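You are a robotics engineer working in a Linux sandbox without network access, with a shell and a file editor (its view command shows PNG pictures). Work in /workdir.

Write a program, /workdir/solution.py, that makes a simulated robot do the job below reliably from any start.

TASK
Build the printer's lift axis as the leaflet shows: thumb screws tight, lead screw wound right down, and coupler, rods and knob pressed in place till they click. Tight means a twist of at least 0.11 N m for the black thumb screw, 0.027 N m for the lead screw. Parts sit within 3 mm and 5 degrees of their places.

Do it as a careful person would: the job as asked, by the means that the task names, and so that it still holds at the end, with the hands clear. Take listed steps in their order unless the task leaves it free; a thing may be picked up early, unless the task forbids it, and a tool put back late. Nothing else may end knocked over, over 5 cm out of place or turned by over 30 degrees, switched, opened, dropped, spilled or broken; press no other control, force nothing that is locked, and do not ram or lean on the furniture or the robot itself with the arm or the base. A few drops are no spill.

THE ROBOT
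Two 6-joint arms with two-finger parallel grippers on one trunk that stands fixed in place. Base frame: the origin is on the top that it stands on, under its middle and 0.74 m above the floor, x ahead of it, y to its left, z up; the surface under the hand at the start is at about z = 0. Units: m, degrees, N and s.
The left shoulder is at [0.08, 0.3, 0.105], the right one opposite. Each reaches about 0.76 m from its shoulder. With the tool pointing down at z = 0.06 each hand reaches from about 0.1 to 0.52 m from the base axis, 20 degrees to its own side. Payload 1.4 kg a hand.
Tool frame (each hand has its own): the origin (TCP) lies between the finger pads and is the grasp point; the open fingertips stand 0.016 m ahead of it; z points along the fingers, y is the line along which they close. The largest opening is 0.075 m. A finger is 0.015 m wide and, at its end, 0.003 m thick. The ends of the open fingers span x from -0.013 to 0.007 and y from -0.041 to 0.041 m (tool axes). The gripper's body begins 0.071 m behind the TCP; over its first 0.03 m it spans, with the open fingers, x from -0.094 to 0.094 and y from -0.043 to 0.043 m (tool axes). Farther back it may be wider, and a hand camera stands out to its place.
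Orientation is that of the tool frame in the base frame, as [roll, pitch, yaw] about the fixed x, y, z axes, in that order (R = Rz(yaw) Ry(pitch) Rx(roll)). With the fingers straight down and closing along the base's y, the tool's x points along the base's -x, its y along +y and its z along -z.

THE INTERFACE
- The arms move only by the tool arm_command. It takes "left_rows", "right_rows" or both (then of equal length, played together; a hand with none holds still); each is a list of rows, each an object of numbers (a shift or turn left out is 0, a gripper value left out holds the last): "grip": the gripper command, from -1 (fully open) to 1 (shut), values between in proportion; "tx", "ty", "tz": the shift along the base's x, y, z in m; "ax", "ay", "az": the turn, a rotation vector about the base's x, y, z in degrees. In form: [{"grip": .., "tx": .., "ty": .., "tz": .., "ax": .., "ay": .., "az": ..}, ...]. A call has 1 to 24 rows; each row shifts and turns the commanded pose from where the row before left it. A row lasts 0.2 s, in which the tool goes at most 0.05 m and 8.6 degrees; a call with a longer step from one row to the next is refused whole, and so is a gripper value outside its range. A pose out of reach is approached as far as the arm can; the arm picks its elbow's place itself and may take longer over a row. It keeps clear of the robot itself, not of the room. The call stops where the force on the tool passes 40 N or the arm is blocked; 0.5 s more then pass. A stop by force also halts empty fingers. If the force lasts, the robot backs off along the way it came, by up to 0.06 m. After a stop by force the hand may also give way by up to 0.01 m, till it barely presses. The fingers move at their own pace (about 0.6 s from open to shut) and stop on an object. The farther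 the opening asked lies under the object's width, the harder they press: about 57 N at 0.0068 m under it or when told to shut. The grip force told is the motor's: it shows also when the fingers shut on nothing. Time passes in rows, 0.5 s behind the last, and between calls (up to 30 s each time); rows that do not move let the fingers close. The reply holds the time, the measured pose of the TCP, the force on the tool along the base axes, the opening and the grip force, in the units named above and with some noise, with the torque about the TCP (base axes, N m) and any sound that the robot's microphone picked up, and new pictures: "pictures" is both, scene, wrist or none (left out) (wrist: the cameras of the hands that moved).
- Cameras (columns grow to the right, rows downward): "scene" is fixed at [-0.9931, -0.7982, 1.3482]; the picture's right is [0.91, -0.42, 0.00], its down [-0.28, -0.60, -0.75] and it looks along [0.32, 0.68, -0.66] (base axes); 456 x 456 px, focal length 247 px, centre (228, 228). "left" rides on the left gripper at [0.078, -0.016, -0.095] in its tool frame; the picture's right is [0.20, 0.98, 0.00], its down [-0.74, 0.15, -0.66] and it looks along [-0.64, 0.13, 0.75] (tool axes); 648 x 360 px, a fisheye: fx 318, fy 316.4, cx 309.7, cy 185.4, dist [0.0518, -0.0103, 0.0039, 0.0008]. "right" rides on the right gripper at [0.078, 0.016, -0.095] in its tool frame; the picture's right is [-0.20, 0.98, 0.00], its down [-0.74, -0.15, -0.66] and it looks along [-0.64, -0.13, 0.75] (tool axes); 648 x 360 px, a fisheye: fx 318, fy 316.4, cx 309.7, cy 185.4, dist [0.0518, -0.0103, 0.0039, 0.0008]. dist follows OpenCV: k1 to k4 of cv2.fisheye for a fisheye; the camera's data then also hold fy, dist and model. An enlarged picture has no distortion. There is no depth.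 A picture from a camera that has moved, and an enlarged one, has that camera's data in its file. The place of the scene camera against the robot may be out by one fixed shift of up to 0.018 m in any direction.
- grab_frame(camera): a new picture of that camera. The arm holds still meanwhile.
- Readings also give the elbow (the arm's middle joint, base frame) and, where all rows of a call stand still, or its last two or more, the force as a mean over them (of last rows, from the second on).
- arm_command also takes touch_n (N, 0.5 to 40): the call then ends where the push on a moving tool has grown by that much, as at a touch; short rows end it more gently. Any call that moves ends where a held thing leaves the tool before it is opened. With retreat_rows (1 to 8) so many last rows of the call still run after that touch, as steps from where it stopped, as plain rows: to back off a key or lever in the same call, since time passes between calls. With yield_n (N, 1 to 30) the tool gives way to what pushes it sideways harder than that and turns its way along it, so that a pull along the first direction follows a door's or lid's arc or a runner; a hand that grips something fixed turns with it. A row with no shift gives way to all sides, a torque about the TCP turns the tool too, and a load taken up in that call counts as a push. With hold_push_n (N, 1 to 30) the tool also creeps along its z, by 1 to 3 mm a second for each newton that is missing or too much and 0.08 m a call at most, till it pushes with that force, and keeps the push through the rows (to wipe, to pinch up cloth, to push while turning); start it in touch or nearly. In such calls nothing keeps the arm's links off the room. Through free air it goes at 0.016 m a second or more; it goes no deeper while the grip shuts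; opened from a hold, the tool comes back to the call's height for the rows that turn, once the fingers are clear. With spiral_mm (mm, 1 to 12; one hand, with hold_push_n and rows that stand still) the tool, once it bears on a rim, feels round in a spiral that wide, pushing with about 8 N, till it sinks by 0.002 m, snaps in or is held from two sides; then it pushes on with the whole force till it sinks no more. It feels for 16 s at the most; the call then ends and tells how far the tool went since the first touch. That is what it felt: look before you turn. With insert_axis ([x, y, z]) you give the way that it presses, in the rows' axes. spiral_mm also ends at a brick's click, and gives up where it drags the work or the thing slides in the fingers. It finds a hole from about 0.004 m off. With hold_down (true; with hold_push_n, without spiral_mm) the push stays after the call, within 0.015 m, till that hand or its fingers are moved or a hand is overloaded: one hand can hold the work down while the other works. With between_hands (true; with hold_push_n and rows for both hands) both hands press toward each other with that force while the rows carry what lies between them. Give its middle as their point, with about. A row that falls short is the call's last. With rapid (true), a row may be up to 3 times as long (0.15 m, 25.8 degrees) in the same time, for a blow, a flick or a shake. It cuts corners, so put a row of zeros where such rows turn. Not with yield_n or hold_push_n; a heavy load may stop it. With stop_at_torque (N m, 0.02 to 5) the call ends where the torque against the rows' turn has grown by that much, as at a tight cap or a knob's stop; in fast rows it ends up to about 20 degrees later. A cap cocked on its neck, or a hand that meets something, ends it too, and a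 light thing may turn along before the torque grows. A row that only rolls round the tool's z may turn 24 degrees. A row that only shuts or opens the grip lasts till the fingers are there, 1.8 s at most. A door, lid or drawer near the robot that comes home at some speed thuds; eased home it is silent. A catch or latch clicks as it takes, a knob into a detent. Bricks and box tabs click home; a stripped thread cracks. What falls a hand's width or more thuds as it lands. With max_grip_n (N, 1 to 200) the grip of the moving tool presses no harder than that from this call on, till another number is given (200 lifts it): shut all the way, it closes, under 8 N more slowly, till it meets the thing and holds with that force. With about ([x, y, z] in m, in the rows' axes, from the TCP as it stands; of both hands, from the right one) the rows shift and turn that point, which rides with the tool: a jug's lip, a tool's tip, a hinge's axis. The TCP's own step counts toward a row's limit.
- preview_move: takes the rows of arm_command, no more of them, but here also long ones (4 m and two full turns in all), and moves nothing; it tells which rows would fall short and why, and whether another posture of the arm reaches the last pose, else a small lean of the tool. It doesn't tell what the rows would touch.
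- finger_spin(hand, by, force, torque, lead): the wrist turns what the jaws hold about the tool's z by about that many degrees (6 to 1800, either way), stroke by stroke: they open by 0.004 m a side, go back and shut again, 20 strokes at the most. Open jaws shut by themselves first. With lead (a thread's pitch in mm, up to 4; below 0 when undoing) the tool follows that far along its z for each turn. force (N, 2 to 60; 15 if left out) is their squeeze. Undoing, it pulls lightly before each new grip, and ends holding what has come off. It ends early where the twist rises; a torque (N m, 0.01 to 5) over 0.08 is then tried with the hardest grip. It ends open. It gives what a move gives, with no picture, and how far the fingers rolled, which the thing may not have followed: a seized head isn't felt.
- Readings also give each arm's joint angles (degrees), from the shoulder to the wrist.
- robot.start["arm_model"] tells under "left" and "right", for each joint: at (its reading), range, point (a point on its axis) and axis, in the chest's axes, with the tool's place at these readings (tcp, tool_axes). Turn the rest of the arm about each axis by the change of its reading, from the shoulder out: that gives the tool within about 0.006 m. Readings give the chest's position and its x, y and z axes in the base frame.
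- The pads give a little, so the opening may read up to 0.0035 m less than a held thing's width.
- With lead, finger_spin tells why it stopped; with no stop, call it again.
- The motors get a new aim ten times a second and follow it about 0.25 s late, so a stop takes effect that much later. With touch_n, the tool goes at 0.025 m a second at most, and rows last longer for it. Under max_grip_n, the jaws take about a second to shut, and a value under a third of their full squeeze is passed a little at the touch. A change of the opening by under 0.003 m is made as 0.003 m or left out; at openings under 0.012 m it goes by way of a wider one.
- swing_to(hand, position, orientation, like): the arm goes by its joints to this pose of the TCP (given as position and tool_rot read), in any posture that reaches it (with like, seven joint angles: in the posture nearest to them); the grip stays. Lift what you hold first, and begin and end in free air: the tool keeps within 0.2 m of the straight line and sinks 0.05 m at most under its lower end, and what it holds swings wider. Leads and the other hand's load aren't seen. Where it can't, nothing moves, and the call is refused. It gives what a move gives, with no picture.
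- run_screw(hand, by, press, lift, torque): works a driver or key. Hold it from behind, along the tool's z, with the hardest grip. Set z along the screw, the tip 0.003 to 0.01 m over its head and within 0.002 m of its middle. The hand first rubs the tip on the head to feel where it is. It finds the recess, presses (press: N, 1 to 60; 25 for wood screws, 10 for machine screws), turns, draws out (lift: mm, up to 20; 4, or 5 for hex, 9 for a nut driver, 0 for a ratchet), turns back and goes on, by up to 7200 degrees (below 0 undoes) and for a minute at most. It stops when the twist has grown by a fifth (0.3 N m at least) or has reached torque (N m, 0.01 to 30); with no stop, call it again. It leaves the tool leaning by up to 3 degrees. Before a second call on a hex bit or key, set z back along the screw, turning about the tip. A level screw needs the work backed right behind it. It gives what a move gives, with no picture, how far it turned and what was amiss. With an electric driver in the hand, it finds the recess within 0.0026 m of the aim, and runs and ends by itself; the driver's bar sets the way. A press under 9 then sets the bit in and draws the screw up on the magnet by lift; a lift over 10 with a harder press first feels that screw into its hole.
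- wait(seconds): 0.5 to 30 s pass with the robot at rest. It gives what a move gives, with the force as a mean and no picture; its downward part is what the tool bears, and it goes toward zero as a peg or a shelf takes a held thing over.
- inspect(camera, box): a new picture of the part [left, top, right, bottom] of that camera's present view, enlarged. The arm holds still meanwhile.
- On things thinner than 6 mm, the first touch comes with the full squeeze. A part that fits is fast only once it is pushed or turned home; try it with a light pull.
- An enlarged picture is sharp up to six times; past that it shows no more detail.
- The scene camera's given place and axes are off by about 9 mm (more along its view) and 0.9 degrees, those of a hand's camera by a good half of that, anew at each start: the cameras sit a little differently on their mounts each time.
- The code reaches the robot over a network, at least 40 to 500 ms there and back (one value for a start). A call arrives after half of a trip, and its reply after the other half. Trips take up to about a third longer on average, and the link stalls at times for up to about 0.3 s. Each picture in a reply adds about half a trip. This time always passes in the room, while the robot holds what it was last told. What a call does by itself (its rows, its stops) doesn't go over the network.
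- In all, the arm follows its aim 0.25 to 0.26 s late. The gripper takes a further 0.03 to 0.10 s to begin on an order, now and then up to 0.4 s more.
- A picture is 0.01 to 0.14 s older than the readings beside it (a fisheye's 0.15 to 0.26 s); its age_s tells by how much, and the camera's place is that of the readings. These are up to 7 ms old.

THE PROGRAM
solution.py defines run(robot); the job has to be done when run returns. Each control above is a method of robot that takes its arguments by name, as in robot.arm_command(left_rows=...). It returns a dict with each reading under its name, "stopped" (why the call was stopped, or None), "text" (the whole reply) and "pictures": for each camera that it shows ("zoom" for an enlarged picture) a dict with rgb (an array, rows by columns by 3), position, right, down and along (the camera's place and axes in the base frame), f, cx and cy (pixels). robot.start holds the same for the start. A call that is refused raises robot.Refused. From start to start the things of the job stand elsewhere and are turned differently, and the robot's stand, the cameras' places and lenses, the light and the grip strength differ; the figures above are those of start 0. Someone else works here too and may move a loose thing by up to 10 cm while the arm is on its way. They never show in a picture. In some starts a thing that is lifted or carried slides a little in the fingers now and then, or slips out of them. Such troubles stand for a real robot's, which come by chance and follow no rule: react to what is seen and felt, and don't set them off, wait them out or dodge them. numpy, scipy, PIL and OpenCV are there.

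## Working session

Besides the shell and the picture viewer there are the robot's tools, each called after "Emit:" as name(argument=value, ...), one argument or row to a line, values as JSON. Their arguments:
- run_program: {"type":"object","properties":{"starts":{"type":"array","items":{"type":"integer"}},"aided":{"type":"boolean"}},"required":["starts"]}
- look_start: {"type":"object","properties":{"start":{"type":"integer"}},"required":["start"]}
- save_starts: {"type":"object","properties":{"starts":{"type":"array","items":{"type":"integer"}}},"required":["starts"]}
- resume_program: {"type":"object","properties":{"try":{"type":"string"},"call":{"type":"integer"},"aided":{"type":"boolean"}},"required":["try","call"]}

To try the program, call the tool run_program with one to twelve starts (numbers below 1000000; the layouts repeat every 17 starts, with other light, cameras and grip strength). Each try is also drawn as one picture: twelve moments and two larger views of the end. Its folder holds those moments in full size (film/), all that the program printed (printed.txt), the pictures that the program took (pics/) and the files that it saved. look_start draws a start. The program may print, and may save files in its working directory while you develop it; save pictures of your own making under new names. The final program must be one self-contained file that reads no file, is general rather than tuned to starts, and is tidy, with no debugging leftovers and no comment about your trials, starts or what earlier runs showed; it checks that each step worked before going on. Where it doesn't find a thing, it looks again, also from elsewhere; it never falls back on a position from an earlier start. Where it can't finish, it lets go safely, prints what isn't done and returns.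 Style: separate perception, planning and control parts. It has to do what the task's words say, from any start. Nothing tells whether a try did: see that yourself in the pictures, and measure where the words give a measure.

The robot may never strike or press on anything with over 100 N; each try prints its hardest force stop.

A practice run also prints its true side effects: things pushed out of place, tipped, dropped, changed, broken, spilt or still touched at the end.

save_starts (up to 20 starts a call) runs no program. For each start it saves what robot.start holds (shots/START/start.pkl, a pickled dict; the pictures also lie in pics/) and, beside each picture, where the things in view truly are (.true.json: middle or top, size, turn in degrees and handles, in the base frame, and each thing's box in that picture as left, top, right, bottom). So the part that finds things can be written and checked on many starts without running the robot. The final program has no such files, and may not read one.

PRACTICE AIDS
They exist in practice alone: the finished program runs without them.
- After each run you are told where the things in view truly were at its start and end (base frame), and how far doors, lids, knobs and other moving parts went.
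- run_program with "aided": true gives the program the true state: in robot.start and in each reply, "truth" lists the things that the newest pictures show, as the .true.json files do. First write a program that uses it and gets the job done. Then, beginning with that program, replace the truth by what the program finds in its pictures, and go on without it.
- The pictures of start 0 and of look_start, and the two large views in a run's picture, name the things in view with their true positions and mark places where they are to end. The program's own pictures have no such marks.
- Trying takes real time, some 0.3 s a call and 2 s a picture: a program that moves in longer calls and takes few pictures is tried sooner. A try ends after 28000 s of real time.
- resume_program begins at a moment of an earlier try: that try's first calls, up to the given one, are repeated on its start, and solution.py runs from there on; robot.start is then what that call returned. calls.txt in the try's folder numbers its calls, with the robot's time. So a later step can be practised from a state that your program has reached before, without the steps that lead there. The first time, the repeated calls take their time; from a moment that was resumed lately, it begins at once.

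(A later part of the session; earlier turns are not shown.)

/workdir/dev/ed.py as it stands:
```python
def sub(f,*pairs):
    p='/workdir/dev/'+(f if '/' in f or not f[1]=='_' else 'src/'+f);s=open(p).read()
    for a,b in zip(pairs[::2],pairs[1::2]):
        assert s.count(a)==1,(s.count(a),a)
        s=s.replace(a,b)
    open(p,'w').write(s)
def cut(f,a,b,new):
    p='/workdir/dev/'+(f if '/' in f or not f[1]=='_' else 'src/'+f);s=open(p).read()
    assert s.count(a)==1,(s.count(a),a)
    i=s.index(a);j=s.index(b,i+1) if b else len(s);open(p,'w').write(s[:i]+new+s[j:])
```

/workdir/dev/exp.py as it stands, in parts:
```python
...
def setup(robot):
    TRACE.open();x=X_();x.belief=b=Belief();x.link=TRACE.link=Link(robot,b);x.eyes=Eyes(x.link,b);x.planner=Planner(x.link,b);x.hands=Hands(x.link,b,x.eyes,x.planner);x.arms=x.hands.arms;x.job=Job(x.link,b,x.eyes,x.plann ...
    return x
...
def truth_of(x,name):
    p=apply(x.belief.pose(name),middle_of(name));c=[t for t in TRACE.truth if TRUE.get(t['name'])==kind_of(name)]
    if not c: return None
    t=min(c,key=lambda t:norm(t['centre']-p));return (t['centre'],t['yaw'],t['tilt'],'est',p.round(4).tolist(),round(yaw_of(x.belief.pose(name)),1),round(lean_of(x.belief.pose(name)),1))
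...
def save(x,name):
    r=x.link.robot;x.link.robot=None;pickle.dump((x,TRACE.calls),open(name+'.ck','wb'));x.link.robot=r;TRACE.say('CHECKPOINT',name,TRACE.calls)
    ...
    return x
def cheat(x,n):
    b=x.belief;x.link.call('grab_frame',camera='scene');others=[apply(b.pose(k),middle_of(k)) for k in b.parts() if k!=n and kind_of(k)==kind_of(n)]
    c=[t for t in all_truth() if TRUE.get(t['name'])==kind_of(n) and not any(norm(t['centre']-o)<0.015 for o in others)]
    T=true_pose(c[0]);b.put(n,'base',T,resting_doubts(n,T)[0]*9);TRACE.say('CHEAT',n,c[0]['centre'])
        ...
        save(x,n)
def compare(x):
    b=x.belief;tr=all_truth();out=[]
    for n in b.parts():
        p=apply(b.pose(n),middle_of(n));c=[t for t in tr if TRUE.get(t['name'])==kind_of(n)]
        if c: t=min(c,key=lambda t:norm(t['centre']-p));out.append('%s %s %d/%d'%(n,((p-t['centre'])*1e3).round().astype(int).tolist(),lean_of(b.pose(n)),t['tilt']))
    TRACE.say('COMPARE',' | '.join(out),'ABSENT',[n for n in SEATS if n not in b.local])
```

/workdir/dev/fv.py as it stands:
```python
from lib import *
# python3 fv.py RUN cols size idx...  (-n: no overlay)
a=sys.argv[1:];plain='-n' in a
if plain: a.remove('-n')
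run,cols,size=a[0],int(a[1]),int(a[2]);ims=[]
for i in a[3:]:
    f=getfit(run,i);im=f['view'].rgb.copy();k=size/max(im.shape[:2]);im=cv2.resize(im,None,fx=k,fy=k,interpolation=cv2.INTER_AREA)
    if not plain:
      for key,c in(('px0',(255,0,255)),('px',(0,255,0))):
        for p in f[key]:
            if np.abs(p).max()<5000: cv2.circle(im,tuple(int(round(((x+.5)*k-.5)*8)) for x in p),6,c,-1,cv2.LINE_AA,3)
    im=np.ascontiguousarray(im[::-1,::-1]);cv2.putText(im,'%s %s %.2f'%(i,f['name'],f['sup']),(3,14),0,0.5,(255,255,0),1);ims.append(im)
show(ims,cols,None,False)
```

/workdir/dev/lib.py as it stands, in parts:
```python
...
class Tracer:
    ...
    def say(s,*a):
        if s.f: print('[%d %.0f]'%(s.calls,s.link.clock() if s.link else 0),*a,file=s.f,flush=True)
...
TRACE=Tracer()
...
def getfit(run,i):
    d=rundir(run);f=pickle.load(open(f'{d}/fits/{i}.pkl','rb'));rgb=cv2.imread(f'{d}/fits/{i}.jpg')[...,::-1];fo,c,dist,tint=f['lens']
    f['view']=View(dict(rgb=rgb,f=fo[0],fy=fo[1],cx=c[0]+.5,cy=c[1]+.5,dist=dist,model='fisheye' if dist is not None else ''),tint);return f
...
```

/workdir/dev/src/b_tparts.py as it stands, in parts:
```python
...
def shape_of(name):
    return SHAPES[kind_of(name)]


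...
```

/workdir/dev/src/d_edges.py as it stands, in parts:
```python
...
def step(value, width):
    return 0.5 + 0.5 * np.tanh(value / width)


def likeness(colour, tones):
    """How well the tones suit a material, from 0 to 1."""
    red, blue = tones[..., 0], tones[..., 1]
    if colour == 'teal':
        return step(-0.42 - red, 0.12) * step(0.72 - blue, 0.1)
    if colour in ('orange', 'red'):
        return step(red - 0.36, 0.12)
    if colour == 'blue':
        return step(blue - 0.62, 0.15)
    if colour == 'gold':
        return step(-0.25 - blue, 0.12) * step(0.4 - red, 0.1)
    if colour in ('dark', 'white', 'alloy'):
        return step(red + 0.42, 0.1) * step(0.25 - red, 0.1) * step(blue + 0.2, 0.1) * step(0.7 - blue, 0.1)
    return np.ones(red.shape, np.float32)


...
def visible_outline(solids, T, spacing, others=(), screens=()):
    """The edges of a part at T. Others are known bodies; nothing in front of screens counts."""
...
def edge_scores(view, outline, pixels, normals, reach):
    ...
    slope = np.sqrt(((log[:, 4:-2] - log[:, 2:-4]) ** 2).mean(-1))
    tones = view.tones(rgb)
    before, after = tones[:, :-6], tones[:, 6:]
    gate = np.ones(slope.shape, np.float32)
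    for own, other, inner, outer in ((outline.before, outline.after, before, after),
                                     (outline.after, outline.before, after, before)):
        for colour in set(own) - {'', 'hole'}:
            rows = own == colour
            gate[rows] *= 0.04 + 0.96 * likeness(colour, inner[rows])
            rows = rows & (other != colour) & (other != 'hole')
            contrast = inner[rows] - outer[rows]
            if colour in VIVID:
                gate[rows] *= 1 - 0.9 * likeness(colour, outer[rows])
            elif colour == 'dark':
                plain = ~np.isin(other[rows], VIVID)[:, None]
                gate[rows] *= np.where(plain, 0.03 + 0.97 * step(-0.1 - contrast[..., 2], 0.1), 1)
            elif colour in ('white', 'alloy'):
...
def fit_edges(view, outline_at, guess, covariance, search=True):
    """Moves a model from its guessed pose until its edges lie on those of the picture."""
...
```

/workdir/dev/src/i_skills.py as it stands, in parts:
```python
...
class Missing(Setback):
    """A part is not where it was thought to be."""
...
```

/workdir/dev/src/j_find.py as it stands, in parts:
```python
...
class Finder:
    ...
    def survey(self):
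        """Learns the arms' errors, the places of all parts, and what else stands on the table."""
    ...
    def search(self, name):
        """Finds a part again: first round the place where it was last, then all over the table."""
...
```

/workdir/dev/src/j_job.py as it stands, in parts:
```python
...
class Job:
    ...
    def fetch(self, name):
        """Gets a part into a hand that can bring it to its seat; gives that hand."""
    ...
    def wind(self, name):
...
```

```bash
cd /workdir/dev; cat > /tmp/e.py <<'E'
import sys;sys.path.insert(0,'/workdir/dev')
from ed import *
sub('d_edges.py','''def likeness(colour, tones):
    """How well the tones suit a material, from 0 to 1."""''','''def likeness(colour, tones, at_rim=False):
    """How well the tones suit a material, from 0 to 1; near its rim a shiny part mirrors the table."""''',
"step(blue - 0.62, 0.15)","step(blue - (0.2 if at_rim else 0.62), 0.15)",
"0.96 * likeness(colour, inner[rows])","0.96 * likeness(colour, inner[rows], at_rim=True)")
E
python3 /tmp/e.py; cat > t.py <<'E'
from exp import *
for run,i in(('024_start10',24),('024_start10',25),('024_start3',21)):
    f=getfit(run,i);v=f['view'];fit=fit_edges(v,lambda T:visible_outline(shape_of('coupler'),T,0.001),f['guess'],f['prior']);print(fit.support)
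E
python3 t.py; cat /workdir/solution.py
```

```text
0.900990099009901
0.9405940594059405
0.9196129512467432
import sys; sys.path.insert(0,'/workdir/dev')
from exp import *
def run(robot):
    x=setup(robot);TRACE.quiet=('settle',);TRACE.seen.append(robot.start['truth'])
    x.job.finder.survey();compare(x);save(x,'survey')
```

```bash
cd /workdir/dev; cat > /tmp/e.py <<'E'
import sys;sys.path.insert(0,'/workdir/dev')
from ed import *
cut('exp.py',"def cheat(x,n):","def compare(x):",'''def guarded(f):
    import traceback
    def run(robot):
        try: f(robot)
        except Exception: TRACE.say('CRASH',traceback.format_exc());print(traceback.format_exc()[-300:])
    return run
def steps(x,names):
    for n in names:
        for k in range(3):
            try:
                if n not in x.belief.local: raise Missing(n)
                h=x.belief.parent[n] if x.belief.parent[n] in HANDS else x.job.fetch(n);break
            except Missing as e: TRACE.say('MISSING',e);x.job.finder.search(n)
            except Setback as e: TRACE.say('SETBACK',e)
        save(x,'held '+n)
        x.job.put(h,n,SEATS[n]);TRACE.say('truth',n,truth_of(x,n),truth_of(x,'foot'))
        if SEATS[n].thread: save(x,'in '+n);x.job.wind(n)
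        save(x,n)
''')
E
python3 /tmp/e.py; cat > /workdir/solution.py <<'E'
import sys; sys.path.insert(0,'/workdir/dev')
from exp import *
@guarded
def run(robot):
    x=setup(robot);TRACE.quiet=('settle',);TRACE.seen.append(robot.start['truth'])
    x.job.finder.survey();compare(x);save(x,'survey')
    steps(x,list(SEATS)[:4])
E
```

```text
(no output)
```

Emit:
run_program(
  starts=[11,3,1,4],
  aided=true,
)

```text
start 11: the program ran to its end; ended at 431 s after 304 calls; force stops 0; side effects: la screw0 is still touched; picture: runs/025_start11/film.png
truly, at the start (base frame, m): axis foot middle [0.261, -0.092, 0.023], turned 83.0 degrees; lift motor middle [0.342, 0.259, 0.03], turned -55.0 degrees; motor strap middle [0.173, 0.226, 0.004], turned -85.0 degrees; stop sleeve middle [0.319, 0.199, 0.03], turned -137.0 degrees; lift carriage middle [0.503, -0.237, 0.01], turned -139.0 degrees; top block middle [0.028, -0.138, 0.009], turned -161.0 degrees; black thumb screw middle [0.362, -0.212, 0.026], turned 90.0 degrees; guide rod middle [0.362, -0.086, 0.09], turned 90.0 degrees; black thumb screw middle [0.362, -0.254, 0.026], turned 90.0 degrees; guide rod middle [0.362, -0.128, 0.09], turned 90.0 degrees; shaft coupler middle [0.234, 0.32, 0.01], turned 137.0 degrees; lead screw middle [0.362, -0.17, 0.073], turned 90.0 degrees; jog knob middle [0.277, 0.096, 0.009], turned -143.0 degrees; filament drive wheel middle [0.33, 0.422, 0.009], turned 90.0 degrees; output bearing middle [0.267, 0.422, 0.004], turned 90.0 degrees; leaflet middle [0.554, 0.121, 0.133], turned -88.0 degrees
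truly, at the end (base frame, m): axis foot middle [0.261, -0.092, 0.023], turned 83.0 degrees; lift motor middle [0.26, -0.091, 0.038], turned -97.0 degrees; motor strap middle [0.256, -0.094, 0.052], turned 75.0 degrees; stop sleeve middle [0.12, -0.046, 0.03], turned 54.0 degrees; brass bushing middle [0.09, 0.07, 0.012], turned -28.0 degrees; stop sleeve middle [0.319, 0.199, 0.03], turned -137.0 degrees; brass bushing middle [0.12, -0.091, 0.012], turned 28.0 degrees; lift carriage middle [0.503, -0.237, 0.01], turned -139.0 degrees; top block middle [0.028, -0.138, 0.009], turned -161.0 degrees; black thumb screw middle [0.231, -0.089, 0.064], turned -96.0 degrees; guide rod middle [0.362, -0.086, 0.09], turned 90.0 degrees; guide rod middle [0.362, -0.128, 0.09], turned 90.0 degrees; shaft coupler middle [0.234, 0.32, 0.01], turned 137.0 degrees; jog knob middle [0.277, 0.096, 0.009], turned -143.0 degrees; leaflet middle [0.554, 0.121, 0.133], turned -88.0 degrees; output bearing middle [0.267, 0.422, 0.004], turned 90.0 degrees
in put
    fitting.lower()
    ~~~~~~~~~~~~~^^
  File "/workdir/dev/src/i_skills.py", line 220, in lower
    self.enter(entry)
    ~~~~~~~~~~^^^^^^^
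  File "/workdir/dev/src/i_skills.py", line 215, in enter
    raise Setback(f'the {self.name} does not go in')
lib.Setback: the screw 1 does not go in

start 3: the program ran to its end; ended at 661 s after 377 calls; force stops 0; side effects: none; picture: runs/025_start3/film.png
truly, at the start (base frame, m): axis foot middle [0.283, -0.061, 0.023], turned -80.0 degrees; lift motor middle [0.391, 0.055, 0.03], turned -92.0 degrees; motor strap middle [0.255, 0.181, 0.004], turned -116.0 degrees; stop sleeve middle [0.231, -0.181, 0.03], turned -173.0 degrees; stop sleeve middle [0.191, 0.071, 0.03], turned -48.0 degrees; brass bushing middle [0.386, -0.072, 0.012], turned 156.0 degrees; lift carriage middle [0.284, -0.264, 0.01], turned -143.0 degrees; top block middle [0.067, -0.129, 0.009], turned -137.0 degrees; black thumb screw middle [0.412, -0.262, 0.026], turned 90.0 degrees; guide rod middle [0.412, -0.136, 0.09], turned 90.0 degrees; black thumb screw middle [0.406, -0.354, 0.009], turned -76.0 degrees; guide rod middle [0.412, -0.178, 0.09], turned 90.0 degrees; shaft coupler middle [0.268, 0.073, 0.01], turned 39.0 degrees; lead screw middle [0.412, -0.22, 0.073], turned 90.0 degrees; jog knob middle [0.318, 0.083, 0.009], turned 126.0 degrees; filament drive wheel middle [0.38, 0.372, 0.009], turned 90.0 degrees
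truly, at the end (base frame, m): axis foot middle [0.282, -0.06, 0.023], turned -81.0 degrees; lift motor middle [0.282, -0.061, 0.038], turned -171.0 degrees; motor strap middle [0.282, -0.061, 0.05], turned 99.0 degrees; stop sleeve middle [0.231, -0.181, 0.03], turned -173.0 degrees; brass bushing middle [0.17, -0.144, 0.012], turned 88.0 degrees; stop sleeve middle [0.191, 0.071, 0.03], turned -48.0 degrees; brass bushing middle [0.386, -0.072, 0.012], turned 156.0 degrees; lift carriage middle [0.284, -0.264, 0.01], turned -143.0 degrees; top block middle [0.067, -0.129, 0.009], turned -137.0 degrees; black thumb screw middle [0.251, -0.065, 0.052], turned -89.0 degrees; guide rod middle [0.412, -0.136, 0.09], turned 90.0 degrees; black thumb screw middle [0.406, -0.354, 0.009], turned -76.0 degrees; guide rod middle [0.412, -0.178, 0.09], turned 90.0 degrees; shaft coupler middle [0.268, 0.073, 0.01], turned 39.0 degrees; lead screw middle [0.412, -0.22, 0.073], turned 90.0 degrees; jog knob middle [0.318, 0.083, 0.009], turned 126.0 degrees
t) for share in np.arange(1, count + 1) / count])
           ~~~~~~~~~~~~~^^^^^^^^^^^^^^^^^^^^^^^^^^^^^^^^^^^^^^^^^^^^^^^^^^^^^^^^^^^^^^^^^^^^^^^^^^^^^^^^^^^
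  File "/workdir/dev/src/h_control.py", line 173, in postures
    raise Setback('a pose is out of reach')
lib.Setback: a pose is out of reach

start 1: the program ran to its end; ended at 501 s after 266 calls; force stops 0; side effects: none; picture: runs/025_start1/film.png
truly, at the start (base frame, m): axis foot middle [0.179, 0.1, 0.023], turned -87.0 degrees; lift motor middle [0.118, -0.152, 0.03], turned -88.0 degrees; motor strap middle [0.274, 0.284, 0.004], turned -68.0 degrees; stop sleeve middle [0.285, -0.005, 0.03], turned 16.0 degrees; brass bushing middle [0.366, 0.159, 0.012], turned -54.0 degrees; stop sleeve middle [0.348, 0.11, 0.03], turned 104.0 degrees; brass bushing middle [0.271, 0.131, 0.012], turned -177.0 degrees; lift carriage middle [0.226, -0.231, 0.01], turned -39.0 degrees; top block middle [0.125, -0.04, 0.009], turned 153.0 degrees; black thumb screw middle [0.362, -0.162, 0.026], turned 90.0 degrees; guide rod middle [0.362, -0.036, 0.09], turned 90.0 degrees; black thumb screw middle [0.408, -0.217, 0.006], turned -22.0 degrees; guide rod middle [0.362, -0.078, 0.09], turned 90.0 degrees; shaft coupler middle [0.259, 0.2, 0.01], turned 31.0 degrees; lead screw middle [0.362, -0.12, 0.073], turned 90.0 degrees; jog knob middle [0.248, 0.379, 0.009], turned 66.0 degrees
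truly, at the end (base frame, m): axis foot middle [0.178, 0.1, 0.023], turned -87.0 degrees; lift motor middle [0.178, 0.1, 0.038], turned 93.0 degrees; motor strap middle [0.178, 0.1, 0.05], turned -88.0 degrees; stop sleeve middle [0.285, -0.005, 0.03], turned 16.0 degrees; brass bushing middle [0.366, 0.159, 0.012], turned -54.0 degrees; stop sleeve middle [0.348, 0.11, 0.03], turned 104.0 degrees; lift carriage middle [0.226, -0.231, 0.01], turned -39.0 degrees; top block middle [0.125, -0.04, 0.009], turned 153.0 degrees; black thumb screw middle [0.147, 0.099, 0.055], turned -178.0 degrees; guide rod middle [0.362, -0.036, 0.09], turned 90.0 degrees; black thumb screw middle [0.408, -0.217, 0.006], turned -22.0 degrees; guide rod middle [0.362, -0.078, 0.09], turned 90.0 degrees; output carrier middle [0.197, 0.485, 0.018], turned -105.0 degrees; output bearing middle [0.267, 0.472, 0.004], turned 90.0 degrees; leaflet middle [0.551, 0.199, 0.133], turned -87.0 degrees; filament drive wheel middle [0.33, 0.472, 0.009], turned 90.0 degrees
,'in '+n);x.job.wind(n)
                                        ~~~~~~~~~~^^^
  File "/workdir/dev/src/j_job.py", line 52, in wind
    winding.look()
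    ~~~~~~~~~~~~^^
  File "/workdir/dev/src/i_skills.py", line 276, in look
    raise Missing(self.name)
lib.Missing: the screw 1 is not where it was

start 4: the program ran to its end; ended at 1173 s after 558 calls; force stops 0; side effects: none; picture: runs/025_start4/film.png
truly, at the start (base frame, m): axis foot middle [0.255, 0.019, 0.023], turned -4.0 degrees; lift motor middle [0.376, 0.099, 0.03], turned 2.0 degrees; motor strap middle [0.3, 0.17, 0.004], turned -71.0 degrees; stop sleeve middle [0.265, -0.079, 0.03], turned 115.0 degrees; brass bushing middle [0.27, -0.143, 0.012], turned 23.0 degrees; lift carriage middle [0.164, -0.142, 0.01], turned 51.0 degrees; top block middle [0.259, -0.244, 0.009], turned -92.0 degrees; black thumb screw middle [0.325, -0.248, 0.006], turned 180.0 degrees; guide rod middle [0.362, -0.086, 0.09], turned 90.0 degrees; black thumb screw middle [0.444, -0.27, 0.009], turned -124.0 degrees; guide rod middle [0.362, -0.128, 0.09], turned 90.0 degrees; lead screw middle [0.362, -0.17, 0.073], turned 90.0 degrees; jog knob middle [0.346, 0.254, 0.009], turned 24.0 degrees; filament drive wheel middle [0.33, 0.422, 0.009], turned 90.0 degrees; output bearing middle [0.267, 0.422, 0.004], turned 90.0 degrees; gearbox cover middle [0.324, 0.509, 0.007], turned -100.0 degrees
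truly, at the end (base frame, m): axis foot middle [0.255, 0.02, 0.023], turned -5.0 degrees; lift motor middle [0.255, 0.019, 0.038], turned -95.0 degrees; motor strap middle [0.254, 0.02, 0.05], turned 175.0 degrees; stop sleeve middle [0.265, -0.079, 0.03], turned 115.0 degrees; stop sleeve middle [0.098, -0.049, 0.03], turned 88.0 degrees; brass bushing middle [0.033, 0.155, 0.012], turned 114.0 degrees; lift carriage middle [0.164, -0.142, 0.01], turned 51.0 degrees; top block middle [0.259, -0.244, 0.009], turned -92.0 degrees; black thumb screw middle [0.252, -0.011, 0.053], turned 59.0 degrees; guide rod middle [0.362, -0.128, 0.09], turned 90.0 degrees; shaft coupler middle [0.127, 0.237, 0.01], turned -11.0 degrees; jog knob middle [0.346, 0.254, 0.009], turned 24.0 degrees; leaflet middle [0.557, 0.037, 0.133], turned -87.0 degrees
```

```bash
cd /workdir; cat > dev/lg <<'E'
#!/bin/bash
# lg RUN [from-regex] : log without good fits
f=$(ls -d /workdir/runs/$1* | head -1)/log.txt
awk -v r="${2:-.}" '$0~r{p=1} p' $f | grep -vE "^ +[~^]+$|^Traceback|^  File .*(exp|solution).py" | awk '!/fit#/ || /BAD/' | cut -c1-${W:-230}
E
chmod +x dev/lg; for s in 11 3 1 4; do grep -E "COMPARE|orient|BAD" runs/025_start$s/log.txt | awk '/COMPARE/{print;exit}1' | cut -c1-520; done; awk '/CHECKPOINT survey/{p=1} p' runs/025_start11/log.txt | cut -c1-200 | head -70
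```

```text
[25 28] fit#5 right foot sup 0.41 n 456 surprise 2.8 BAD [-1.8 -2.4 -0.8 -0.4  0.3 -0.1]
[114 194] orient merits=[[(0.71, 117), (0.68, 150)], [(0.06, 150), (0.17, 94)]]
[114 194] COMPARE foot [-5, -1, 0] 0/0 | carriage [-5, -2, 0] 0/0 | top block [-4, 0, 0] 0/0 | strap [-6, 0, 0] 0/0 | motor [-3, -3, 0] 0/0 | knob [-5, -2, 0] 0/0 | coupler [-2, -2, -1] 94/90 | bushing 1 [-3, -1, 0] 0/0 | bushing 2 [-5, -1, 0] 0/0 | sleeve 1 [-4, 0, 0] 0/0 | sleeve 2 [-4, -2, 0] 179/0 | rod 1 [-7, -3, -1] 1/0 | rod 2 [-7, -2, -1] 1/0 | lead screw [-4, -2, -1] 1/0 | screw 1 [-6, -2, -1] 0/0 | screw 2 [-6, -2, -2] 1/0 ABSENT []
[104 171] orient merits=[[(0.63, 137), (0.69, 148)], [(0.04, 150), (0.24, 95)]]
[104 171] fit#35 right screw 2 sup 0.12 n 103 surprise 0.7 BAD [ 0.   0.1 -0.2 -0.8  0.4 -0. ]
[107 179] fit#36 left screw 2 sup 0.42 n 120 surprise 0.7 BAD [ 0.5 -1.8  2.5 -0.  -0.3 -0. ]
[110 184] fit#37 left screw 2 sup 0.47 n 133 surprise 1.3 BAD [-0.7 -3.  -4.2  2.6 -0.4 -0.7]
[114 191] COMPARE foot [-1, 2, -1] 0/0 | carriage [-2, 1, 0] 0/0 | top block [-2, 3, 0] 0/0 | strap [-1, 1, 0] 0/0 | motor [0, 0, 0] 0/0 | knob [-1, 1, 0] 179/0 | coupler [-2, 1, -1] 89/90 | bushing 1 [0, 1, 0] 0/0 | bushing 2 [0, 2, 0] 0/0 | sleeve 1 [0, 2, 0] 179/0 | sleeve 2 [-2, 1, 0] 0/0 | rod 1 [1, 1, -1] 0/0 | rod 2 [0, 1, -1] 0/0 | lead screw [-1, 1, 0] 1/0 | screw 1 [0, 1, -1] 0/0 | screw 2 [-1, 3, -1] 88/90 ABSENT []
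[52 76] fit#10 left foot sup 0.51 n 319 surprise 2.9 BAD [-1.3  5.5  4.7  0.6  0.7 -0.2]
[55 78] fit#11 left foot sup 0.42 n 181 surprise 1.8 BAD [-1.3  4.3  0.9  0.5  0.2 -0.1]
[59 95] fit#13 left foot sup 0.46 n 381 surprise 3.5 BAD [ 2.6  2.6  0.8  0.5 -0.3 -0.1]
[61 98] fit#14 left foot sup 0.37 n 432 surprise 2.2 BAD [ 2.   0.7 -0.2  0.1 -0.3 -0.1]
[119 217] orient merits=[[(0.77, 77), (0.6, 150)], [(0.09, 65), (0.05, 148)]]
[119 217] fit#39 right screw 2 sup 0.20 n 103 surprise 0.9 BAD [-0.2  0.2 -0.3 -0.5 -0.6 -0. ]
[122 225] fit#40 left screw 2 sup 0.38 n 143 surprise 1.4 BAD [ 0.3 -4.4 -3.1  1.6 -1.1 -0. ]
[125 231] fit#41 left screw 2 sup 0.52 n 132 surprise 1.3 BAD [ 0.7 -0.6 -1.3  1.7 -1.2 -0.4]
[128 239] COMPARE foot [-1, 4, -1] 0/0 | carriage [0, 2, 0] 0/0 | top block [0, 3, 0] 0/0 | strap [-3, 1, 0] 0/0 | motor [0, 3, 0] 0/0 | knob [-1, 1, -1] 179/0 | coupler [-2, 2, 0] 94/90 | bushing 1 [-2, 1, 0] 0/0 | bushing 2 [-2, 1, 0] 0/0 | sleeve 1 [0, 3, 0] 0/0 | sleeve 2 [-3, 2, 0] 179/0 | rod 1 [2, 4, 0] 0/0 | rod 2 [0, 3, -1] 0/0 | lead screw [-2, 3, -1] 1/0 | screw 1 [1, 3, -1] 0/0 | screw 2 [0, 4, 1] 75/74 ABSENT []
[11 16] fit#1 right foot sup 0.13 n 491 surprise 4.2 BAD [-10.    7.7 -13.9   9.7  -0.1  -0. ]
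[25 35] fit#5 right foot sup 0.47 n 381 surprise 1.7 BAD [-0.7  1.2 -0.1  0.3  0.2  0.1]
[116 240] orient merits=[[(0.62, 107), (0.66, 150)], [(0.01, 68), (0.0, 150)]]
[116 240] fit#36 right screw 1 sup 0.05 n 103 surprise 1.0 BAD [-0.   0.1 -0.3 -1.  -0.  -0. ]
[116 240] fit#37 right screw 2 sup 0.09 n 104 surprise 1.9 BAD [-0.3 -0.3  0.9  1.  -0.8  0. ]
[119 247] fit#38 left screw 1 sup 0.43 n 133 surprise 1.7 BAD [-0.1  9.2 -1.7 -0.5 -0.5  0.2]
[121 252] fit#39 left screw 1 sup 0.40 n 139 surprise 1.7 BAD [-0.4  0.3 -4.3  7.  -0.2 -1.9]
[129 270] fit#41 left screw 2 sup 0.42 n 130 surprise 3.2 BAD [ -0.9  -2.7  -2.8 -20.2  -0.5   5.7]
[131 275] fit#42 left screw 2 sup 0.44 n 137 surprise 1.4 BAD [ 0.3  4.6 -1.9 -0.9 -0.5  0.2]
[134 281] COMPARE foot [-1, 0, -1] 0/0 | carriage [0, 1, 0] 0/0 | top block [0, 1, 0] 0/0 | strap [-1, 0, 0] 0/0 | motor [1, 0, -1] 0/0 | knob [-1, 0, 0] 0/0 | coupler [-1, -1, -1] 91/90 | bushing 1 [0, 2, 0] 0/0 | bushing 2 [-1, 1, 0] 0/0 | sleeve 1 [0, 1, 0] 179/0 | sleeve 2 [-1, 1, 0] 0/0 | rod 1 [0, 1, -1] 0/0 | rod 2 [-1, 1, 0] 0/0 | lead screw [0, 1, 0] 0/0 | screw 1 [-2, 2, -1] 90/90 | screw 2 [0, 2, 1] 73/74 ABSENT []
[114 194] CHECKPOINT survey 114
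[114 194] move name=motor hand=left cost=0.7444 tilt=10.0 pinch=[0.   0.   0.03] relay=False
[117 199] fit#37 left motor sup 0.89 n 364 surprise 1.1  [-0.2  0.8 -0.4  0.1  0.  -0.4]
[119 201] fit#38 left motor sup 0.91 n 369 surprise 1.1  [ 0.2 -0.2 -0.3  0.   0.1 -0.1]
[125 208] gripped name=motor w=0.0418 miss=[-0.4 -0.3 -0. ]
[126 209] CHECKPOINT held motor 126
[131 218] fit#39 right foot sup 0.82 n 361 surprise 3.7  [-0.9 -0.8 -1.8  0.   0.5  0.3]
[132 218] fit#40 left foot sup 0.95 n 352 surprise 1.8  [ 0.1  1.   0.   0.  -0.1 -0.2]
[133 218] fit#41 left motor sup 0.91 n 334 surprise 0.7  [-0.   0.3 -0.1  0.1  0.3 -0. ]
[134 218] fit#42 right motor sup 0.86 n 335 surprise 3.0  [-0.2  0.5  0.5 -0.2 -0.3 -0. ]
[142 228] enter name=motor attempt=0 miss=0.408 past=5.8394 F=[ 1.4 -1.2 -2.7]
[144 231] lowered name=motor height=0.0265 floor=0.0 F=[ 0.8 -0.8 -2.6]
[147 234] fit#43 left motor sup 0.90 n 259 surprise 1.3  [-0.2 -0.4 -1.3  0.1  1.  -0.1]
[148 234] fit#44 right motor sup 0.90 n 272 surprise 2.3  [ 0.1  0.  -0.8 -0.4 -0.1 -0. ]
[148 234] seated name=motor seen=True off=[-0.  -0.3 -1.9 -0.2  0.8 -0.2]
[148 234] truth motor ([0.261, -0.092, 0.038], -97.0, 0, 'est', [0.2576, -0.093, 0.0364], -7.5, 0.8) ([0.261, -0.092, 0.023], 83.0, 0, 'est', [0.2573, -0.0928, 0.0226], 82.7, 0.1)
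[148 234] CHECKPOINT motor 148
[148 234] move name=strap hand=left cost=2.1718 tilt=10.0 pinch=[0.     0.     0.0094] relay=False
[152 240] fit#45 left strap sup 0.97 n 203 surprise 2.0  [-0.  -1.   0.6  0.   0.1  0.3]
[154 241] fit#46 left strap sup 0.96 n 208 surprise 0.9  [-0.1 -0.2  0.1  0.1  0.1 -0. ]
[157 245] gripped name=strap w=0.0331 miss=[-0.   0.5 -0.1]
[158 246] CHECKPOINT held strap 158
[165 265] fit#47 left foot sup 0.74 n 305 surprise 1.8  [ 0.3  2.  -0.4  0.  -0.   0. ]
[166 265] fit#48 left motor sup 0.95 n 21 surprise 0.8  [ 0.   0.1 -0.   0.2 -0.   0.2]
[167 265] fit#49 left strap sup 0.85 n 168 surprise 0.5  [-0.2  0.   0.1  0.1  0.6 -0. ]
[176 276] lowered name=strap height=-0.9697 floor=0.0 F=[0.1 0.1 0.4]
[179 278] fit#50 left strap sup 0.97 n 208 surprise 2.7  [-2.1  0.  -0.1  0.5  0.6 -0.2]
[179 278] seated name=strap seen=True off=[-1.6  0.1 -0.2  0.5  0.6 -0.2]
[179 278] truth strap ([0.261, -0.092, 0.05], 83.0, 0, 'est', [0.2575, -0.0926, 0.0502], 172.6, 0.8) ([0.261, -0.092, 0.023], 83.0, 0, 'est', [0.256, -0.0923, 0.0225], 82.8, 0.1)
[179 278] CHECKPOINT strap 179
[179 278] move name=screw 1 hand=right cost=0.6124 tilt=0.0 pinch=[0.    0.    0.027] relay=False
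[184 290] fit#51 right screw 1 sup 0.78 n 57 surprise 0.5  [-0.1  0.1  0.  -0.   0.4 -0. ]
[186 292] fit#52 right screw 1 sup 0.75 n 73 surprise 1.5  [ 0.8  0.1 -0.5 -0.3  0.6  0. ]
[193 299] gripped name=screw 1 w=0.0156 miss=[-3.4 -1.9  0.2]
[194 301] CHECKPOINT held screw 1 194
[199 315] fit#53 left foot sup 0.78 n 269 surprise 1.8  [-2.   0.6  1.5 -0.   0.2 -0.1]
[200 315] fit#54 right foot sup 0.91 n 235 surprise 2.6  [ 0.  -0.1  0.8 -0.1  0.1 -0.2]
[201 315] fit#55 right strap sup 0.87 n 223 surprise 2.4  [ 0.7  0.2 -0.2 -1.2  0.  -0.4]
[202 315] fit#56 left strap sup 0.79 n 227 surprise 5.4  [ 0.4 -0.3 -1.6  0.9 -0.7  0.2]
[203 315] fit#57 right screw 1 sup 0.06 n 68 surprise 1.4 BAD [ 0.2  0.1  0.5  0.   1.5 -0. ]
[204 315] fit#58 left screw 1 sup 0.31 n 52 surprise 1.6 BAD [-1.5 -0.   1.  -0.   1.8 -0. ]
[205 315] fit#59 right screw 1 sup 0.29 n 82 surprise 2.5 BAD [-6.6 -1.8 -0.9 -1.3  1.   0. ]
[206 315] fit#60 left screw 1 sup 0.69 n 32 surprise 2.7  [-6.9  0.2  5.1  0.  19.1 -0. ]
[214 326] enter name=screw 1 attempt=0 miss=1.4452 past=-4.7601 F=[ 0.4 -1.2 11.6]
[216 327] fit#61 left foot sup 0.81 n 266 surprise 0.7  [-0.5  0.2  0.1 -0.   0.   0.1]
[217 327] fit#62 right foot sup 0.63 n 265 surprise 2.6  [0.8 1.2 0.1 0.2 0.  0.1]
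[218 327] fit#63 right strap sup 0.62 n 230 surprise 3.9  [ 0.4 -0.5  0.3 -0.3  0.  -0.9]
[219 327] fit#64 left strap sup 0.28 n 236 surprise 2.0 BAD [ 0.2 -0.2 -0.1  0.   0.2 -0.1]
[220 327] fit#65 right screw 1 sup 0.06 n 81 surprise 1.7 BAD [-1.2  0.6 -1.3  0.4  0.3 -0. ]
[221 327] fit#66 left screw 1 sup 0.43 n 54 surprise 2.2 BAD [ 0.6 -0.  -0.2 -0.4  1.9  0. ]
[222 327] fit#67 right screw 1 sup 0.26 n 97 surprise 2.2 BAD [-9.4 -0.5 -4.3  0.1  4.6  0. ]
[223 327] fit#68 left screw 1 sup 0.68 n 61 surprise 2.2  [-4.2 -0.7  2.  -1.  14.4 -0. ]
[231 339] enter name=screw 1 attempt=1 miss=3.7028 past=-6.3649 F=[ 2.9 -3.4 17. ]
[240 349] enter name=screw 1 attempt=2 miss=1.972 past=-6.4745 F=[ 2.6 -3.2 17.5]
[249 360] enter name=screw 1 attempt=3 miss=4.46 past=-6.2968 F=[ 1.3 -2.2 15.6]
[258 371] enter name=screw 1 attempt=4 miss=3.4852 past=-6.4364 F=[ 1.7 -1.6 17.4]
[267 382] enter name=screw 1 attempt=5 miss=4.6319 past=-6.3225 F=[ 2.6 -1.7 18.1]
[276 393] enter name=screw 1 attempt=6 miss=3.6356 past=-6.0403 F=[ 0.8 -1.9 17.4]
[285 405] enter name=screw 1 attempt=7 miss=7.1827 past=-6.0968 F=[ 1.1 -2.  16.7]
[294 418] enter name=screw 1 attempt=8 miss=6.1886 past=-5.8075 F=[ 1.8 -0.2 16.8]
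[303 429] enter name=screw 1 attempt=9 miss=4.4797 past=-5.276 F=[ 2.5 -2.1 17.4]
[304 431] CRASH Traceback (most recent call last):
  File "/workdir/dev/exp.py", line 80, in run
    try: f(robot)
         ~^^^^^^^
  File "solution.py", line 7, in run
    steps(x,list(SEATS)[:4])
    ~~~~~^^^^^^^^^^^^^^^^^^^
  File "/workdir/dev/exp.py", line 92, in steps
    x.job.put(h,n,SEATS[n]);TRACE.say('truth',n,truth_of(x,n),truth_of(x,'foot'))
```

```bash
cd /workdir/dev; python3 fv.py 025_start11 4 380 51 52 57 58 59 60 55 56
```

```text
(no output)
```

View /tmp/a.png

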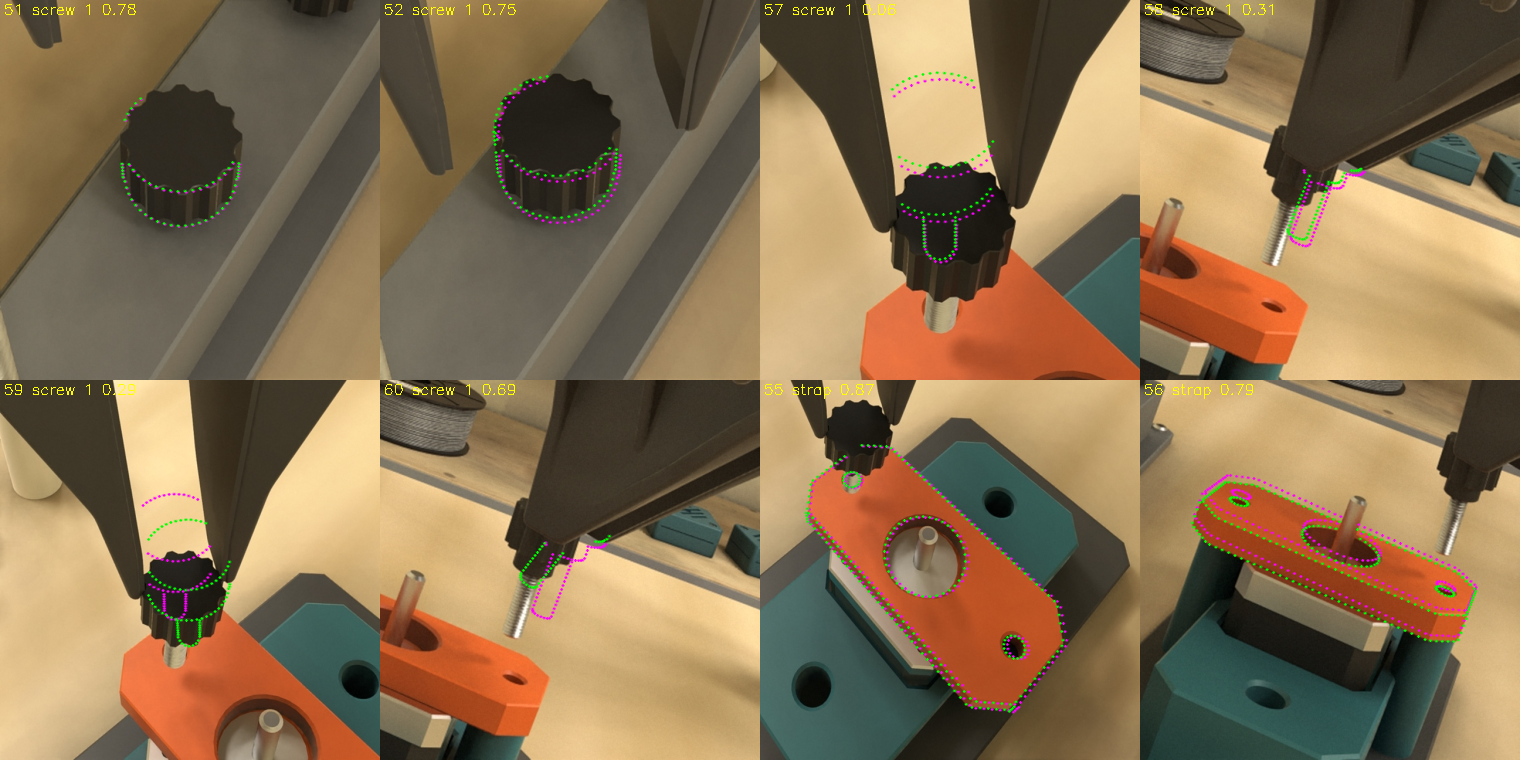

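```bash
cd /workdir; awk '/CHECKPOINT strap/{p=1} p' runs/025_start3/log.txt | grep -v "foot sup" | cut -c1-150 | grep -vE "^ +[~^]+$" | head -75
```

```text
[179 268] CHECKPOINT strap 179
[179 268] move name=screw 1 hand=right cost=0.6178 tilt=0.0 pinch=[0.    0.    0.027] relay=False
[185 283] fit#57 right screw 1 sup 0.85 n 61 surprise 1.7  [ 0.3 -2.2 -0.1 -0.1  0.4 -0. ]
[187 285] fit#58 right screw 1 sup 0.84 n 69 surprise 0.4  [ 0.3 -0.1 -0.1  0.2 -0.   0. ]
[191 290] gripped name=screw 1 w=0.0154 miss=[ 1.  -0.1  0.2]
[192 291] CHECKPOINT held screw 1 192
[200 302] fit#61 right strap sup 0.98 n 224 surprise 2.5  [-0.4 -0.1 -0.4  0.5 -0.4  0.2]
[201 302] fit#62 left strap sup 0.80 n 236 surprise 3.9  [-0.6  0.1 -0.7 -0.  -0.4 -0. ]
[202 302] fit#63 right screw 1 sup 0.80 n 72 surprise 1.4  [-0.4 -0.2  0.1  0.1  1.8  0. ]
[203 302] fit#64 left screw 1 sup 0.47 n 69 surprise 1.3  [-0.3  0.1  0.6  0.  -0.1  0. ]
[206 307] enter name=screw 1 attempt=0 miss=0.3141 past=4.3503 F=[0.3 0.  0.2]
[208 310] lowered name=screw 1 height=4.5378 floor=5.5 F=[-0.7  1.5  1. ]
[211 313] fit#65 right screw 1 sup 0.56 n 85 surprise 1.3  [ 0.4 -0.4 -2.   0.5  0.3  0. ]
[212 313] fit#66 left screw 1 sup 0.69 n 114 surprise 1.3  [-0.3 -0.2  0.1  0.2 -0.2 -0. ]
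[212 313] seated name=screw 1 seen=True off=[ 0.  -0.5  3.7  0.7  0.1 -0. ]
[212 313] truth screw 1 ([0.253, -0.066, 0.058], 145.0, 0, 'est', [0.2515, -0.0654, 0.056], -49.8, 0.7) ([0.283, -0.06, 0.023], -80.0, 0, 'est', [0.28
[212 313] CHECKPOINT in screw 1 212
[219 321] fit#69 left screw 1 sup 0.45 n 92 surprise 1.5  [-0.1  0.5  0.  -0.2 -0.  -0. ]
[220 321] fit#70 right screw 1 sup 0.64 n 110 surprise 1.2  [-0.1  0.1  0.5 -0.1 -0.2 -0. ]
[228 341] stroke name=screw 1 height=3.6995 twist=0.03 F=[ 0.2 -2.7  0.5] miss=[ 1.9  1.4 -1.3]
[237 362] stroke name=screw 1 height=3.1884 twist=0.03 F=[-0.9 -2.6  1.3] miss=[-0.8  1.3 -1. ]
[246 384] stroke name=screw 1 height=2.6773 twist=0.01 F=[-0.2 -1.2  1.4] miss=[ 0.7  1.1 -0.2]
[251 386] fit#73 left screw 1 sup 0.55 n 97 surprise 1.5  [ 0.1  0.2 -0.7 -0.1  0.2  0. ]
[252 386] fit#74 right screw 1 sup 0.28 n 62 surprise 1.2 BAD [ 0.  -0.2 -0.4  0.1 -0.1  0. ]
[260 408] stroke name=screw 1 height=1.4749 twist=0.0 F=[ 0.9 -2.2  1.8] miss=[2.3 1.4 0.4]
[270 431] stroke name=screw 1 height=0.9638 twist=0.05 F=[ 0.1 -1.6  0.9] miss=[1.1 1.4 1.5]
[278 451] stroke name=screw 1 height=0.4527 twist=0.03 F=[ 0.5 -2.2  0.9] miss=[ 1.4  1.5 -0.2]
[283 453] fit#77 left screw 1 sup 0.59 n 97 surprise 1.7  [-0.2  0.2 -0.4 -0.2 -0.4 -0. ]
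[284 453] fit#78 right screw 1 sup 0.31 n 53 surprise 2.9 BAD [ 0.4  0.4  0.9 -0.2  0.2  0. ]
[292 475] stroke name=screw 1 height=0.0 twist=0.02 F=[ 0.6 -2.2  2.3] miss=[1.3 1.3 0.7]
[302 497] stroke name=screw 1 height=0.0 twist=0.03 F=[-0.7 -2.2  1.2] miss=[ 0.9  1.1 -1.3]
[311 519] stroke name=screw 1 height=0.0 twist=-0.01 F=[-0.2 -1.5  2.7] miss=[ 0.6  1.3 -1.5]
[316 522] fit#81 left screw 1 sup 0.50 n 97 surprise 1.9  [ 0.3  0.  -0.9 -0.   0.2  0. ]
[317 522] fit#82 right screw 1 sup 0.31 n 33 surprise 2.0 BAD [ 0.1  0.4  0.7 -0.1  0.1 -0. ]
[325 544] stroke name=screw 1 height=-0.8416 twist=0.07 F=[ 0.5 -2.6  3.3] miss=[ 1.9  1.5 -0.1]
[333 565] stroke name=screw 1 height=-0.8416 twist=0.09 F=[-0.5 -1.2  0.6] miss=[ 0.6  1.5 -1.7]
[342 587] stroke name=screw 1 height=-0.8416 twist=0.15 F=[ 0.8 -1.3  0.8] miss=[ 1.2  1.6 -0.5]
[347 589] fit#85 left screw 1 sup 0.47 n 97 surprise 1.2  [ 0.1  0.2 -0.5 -0.1  0.   0. ]
[348 589] fit#86 right screw 1 sup 0.36 n 22 surprise 0.9 BAD [ 0.1  0.2  0.3 -0.1  0.  -0. ]
[356 611] stroke name=screw 1 height=-1.3202 twist=0.12 F=[-0.2 -1.5  1.8] miss=[ 1.2  1.  -0.6]
[366 634] stroke name=screw 1 height=-1.3202 twist=0.16 F=[-0.7 -2.3  2.2] miss=[ 1.   1.1 -0.7]
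[374 654] stroke name=screw 1 height=-1.3202 twist=0.21 F=[-0.1 -1.3  2.2] miss=[ 0.9  1.2 -1. ]
[377 661] CRASH Traceback (most recent call last):
  File "/workdir/dev/exp.py", line 80, in run
    try: f(robot)
  File "solution.py", line 7, in run
    steps(x,list(SEATS)[:4])
  File "/workdir/dev/exp.py", line 93, in steps
    if SEATS[n].thread: save(x,'in '+n);x.job.wind(n)
  File "/workdir/dev/src/j_job.py", line 54, in wind
    winding.leave()
  File "/workdir/dev/src/i_skills.py", line 306, in leave
    self.arm.glide(self.arm.pose() @ shift(z=-BACK_OFF))
  File "/workdir/dev/src/h_control.py", line 177, in glide
    return self.follow(self.line(goal, point), pace, **options)
  File "/workdir/dev/src/h_control.py", line 167, in line
    return self.postures([between(A, B, share) @ inverse(at) for share in np.arange(1, count + 1) / count])
  File "/workdir/dev/src/h_control.py", line 173, in postures
    raise Setback('a pose is out of reach')
lib.Setback: a pose is out of reach
```

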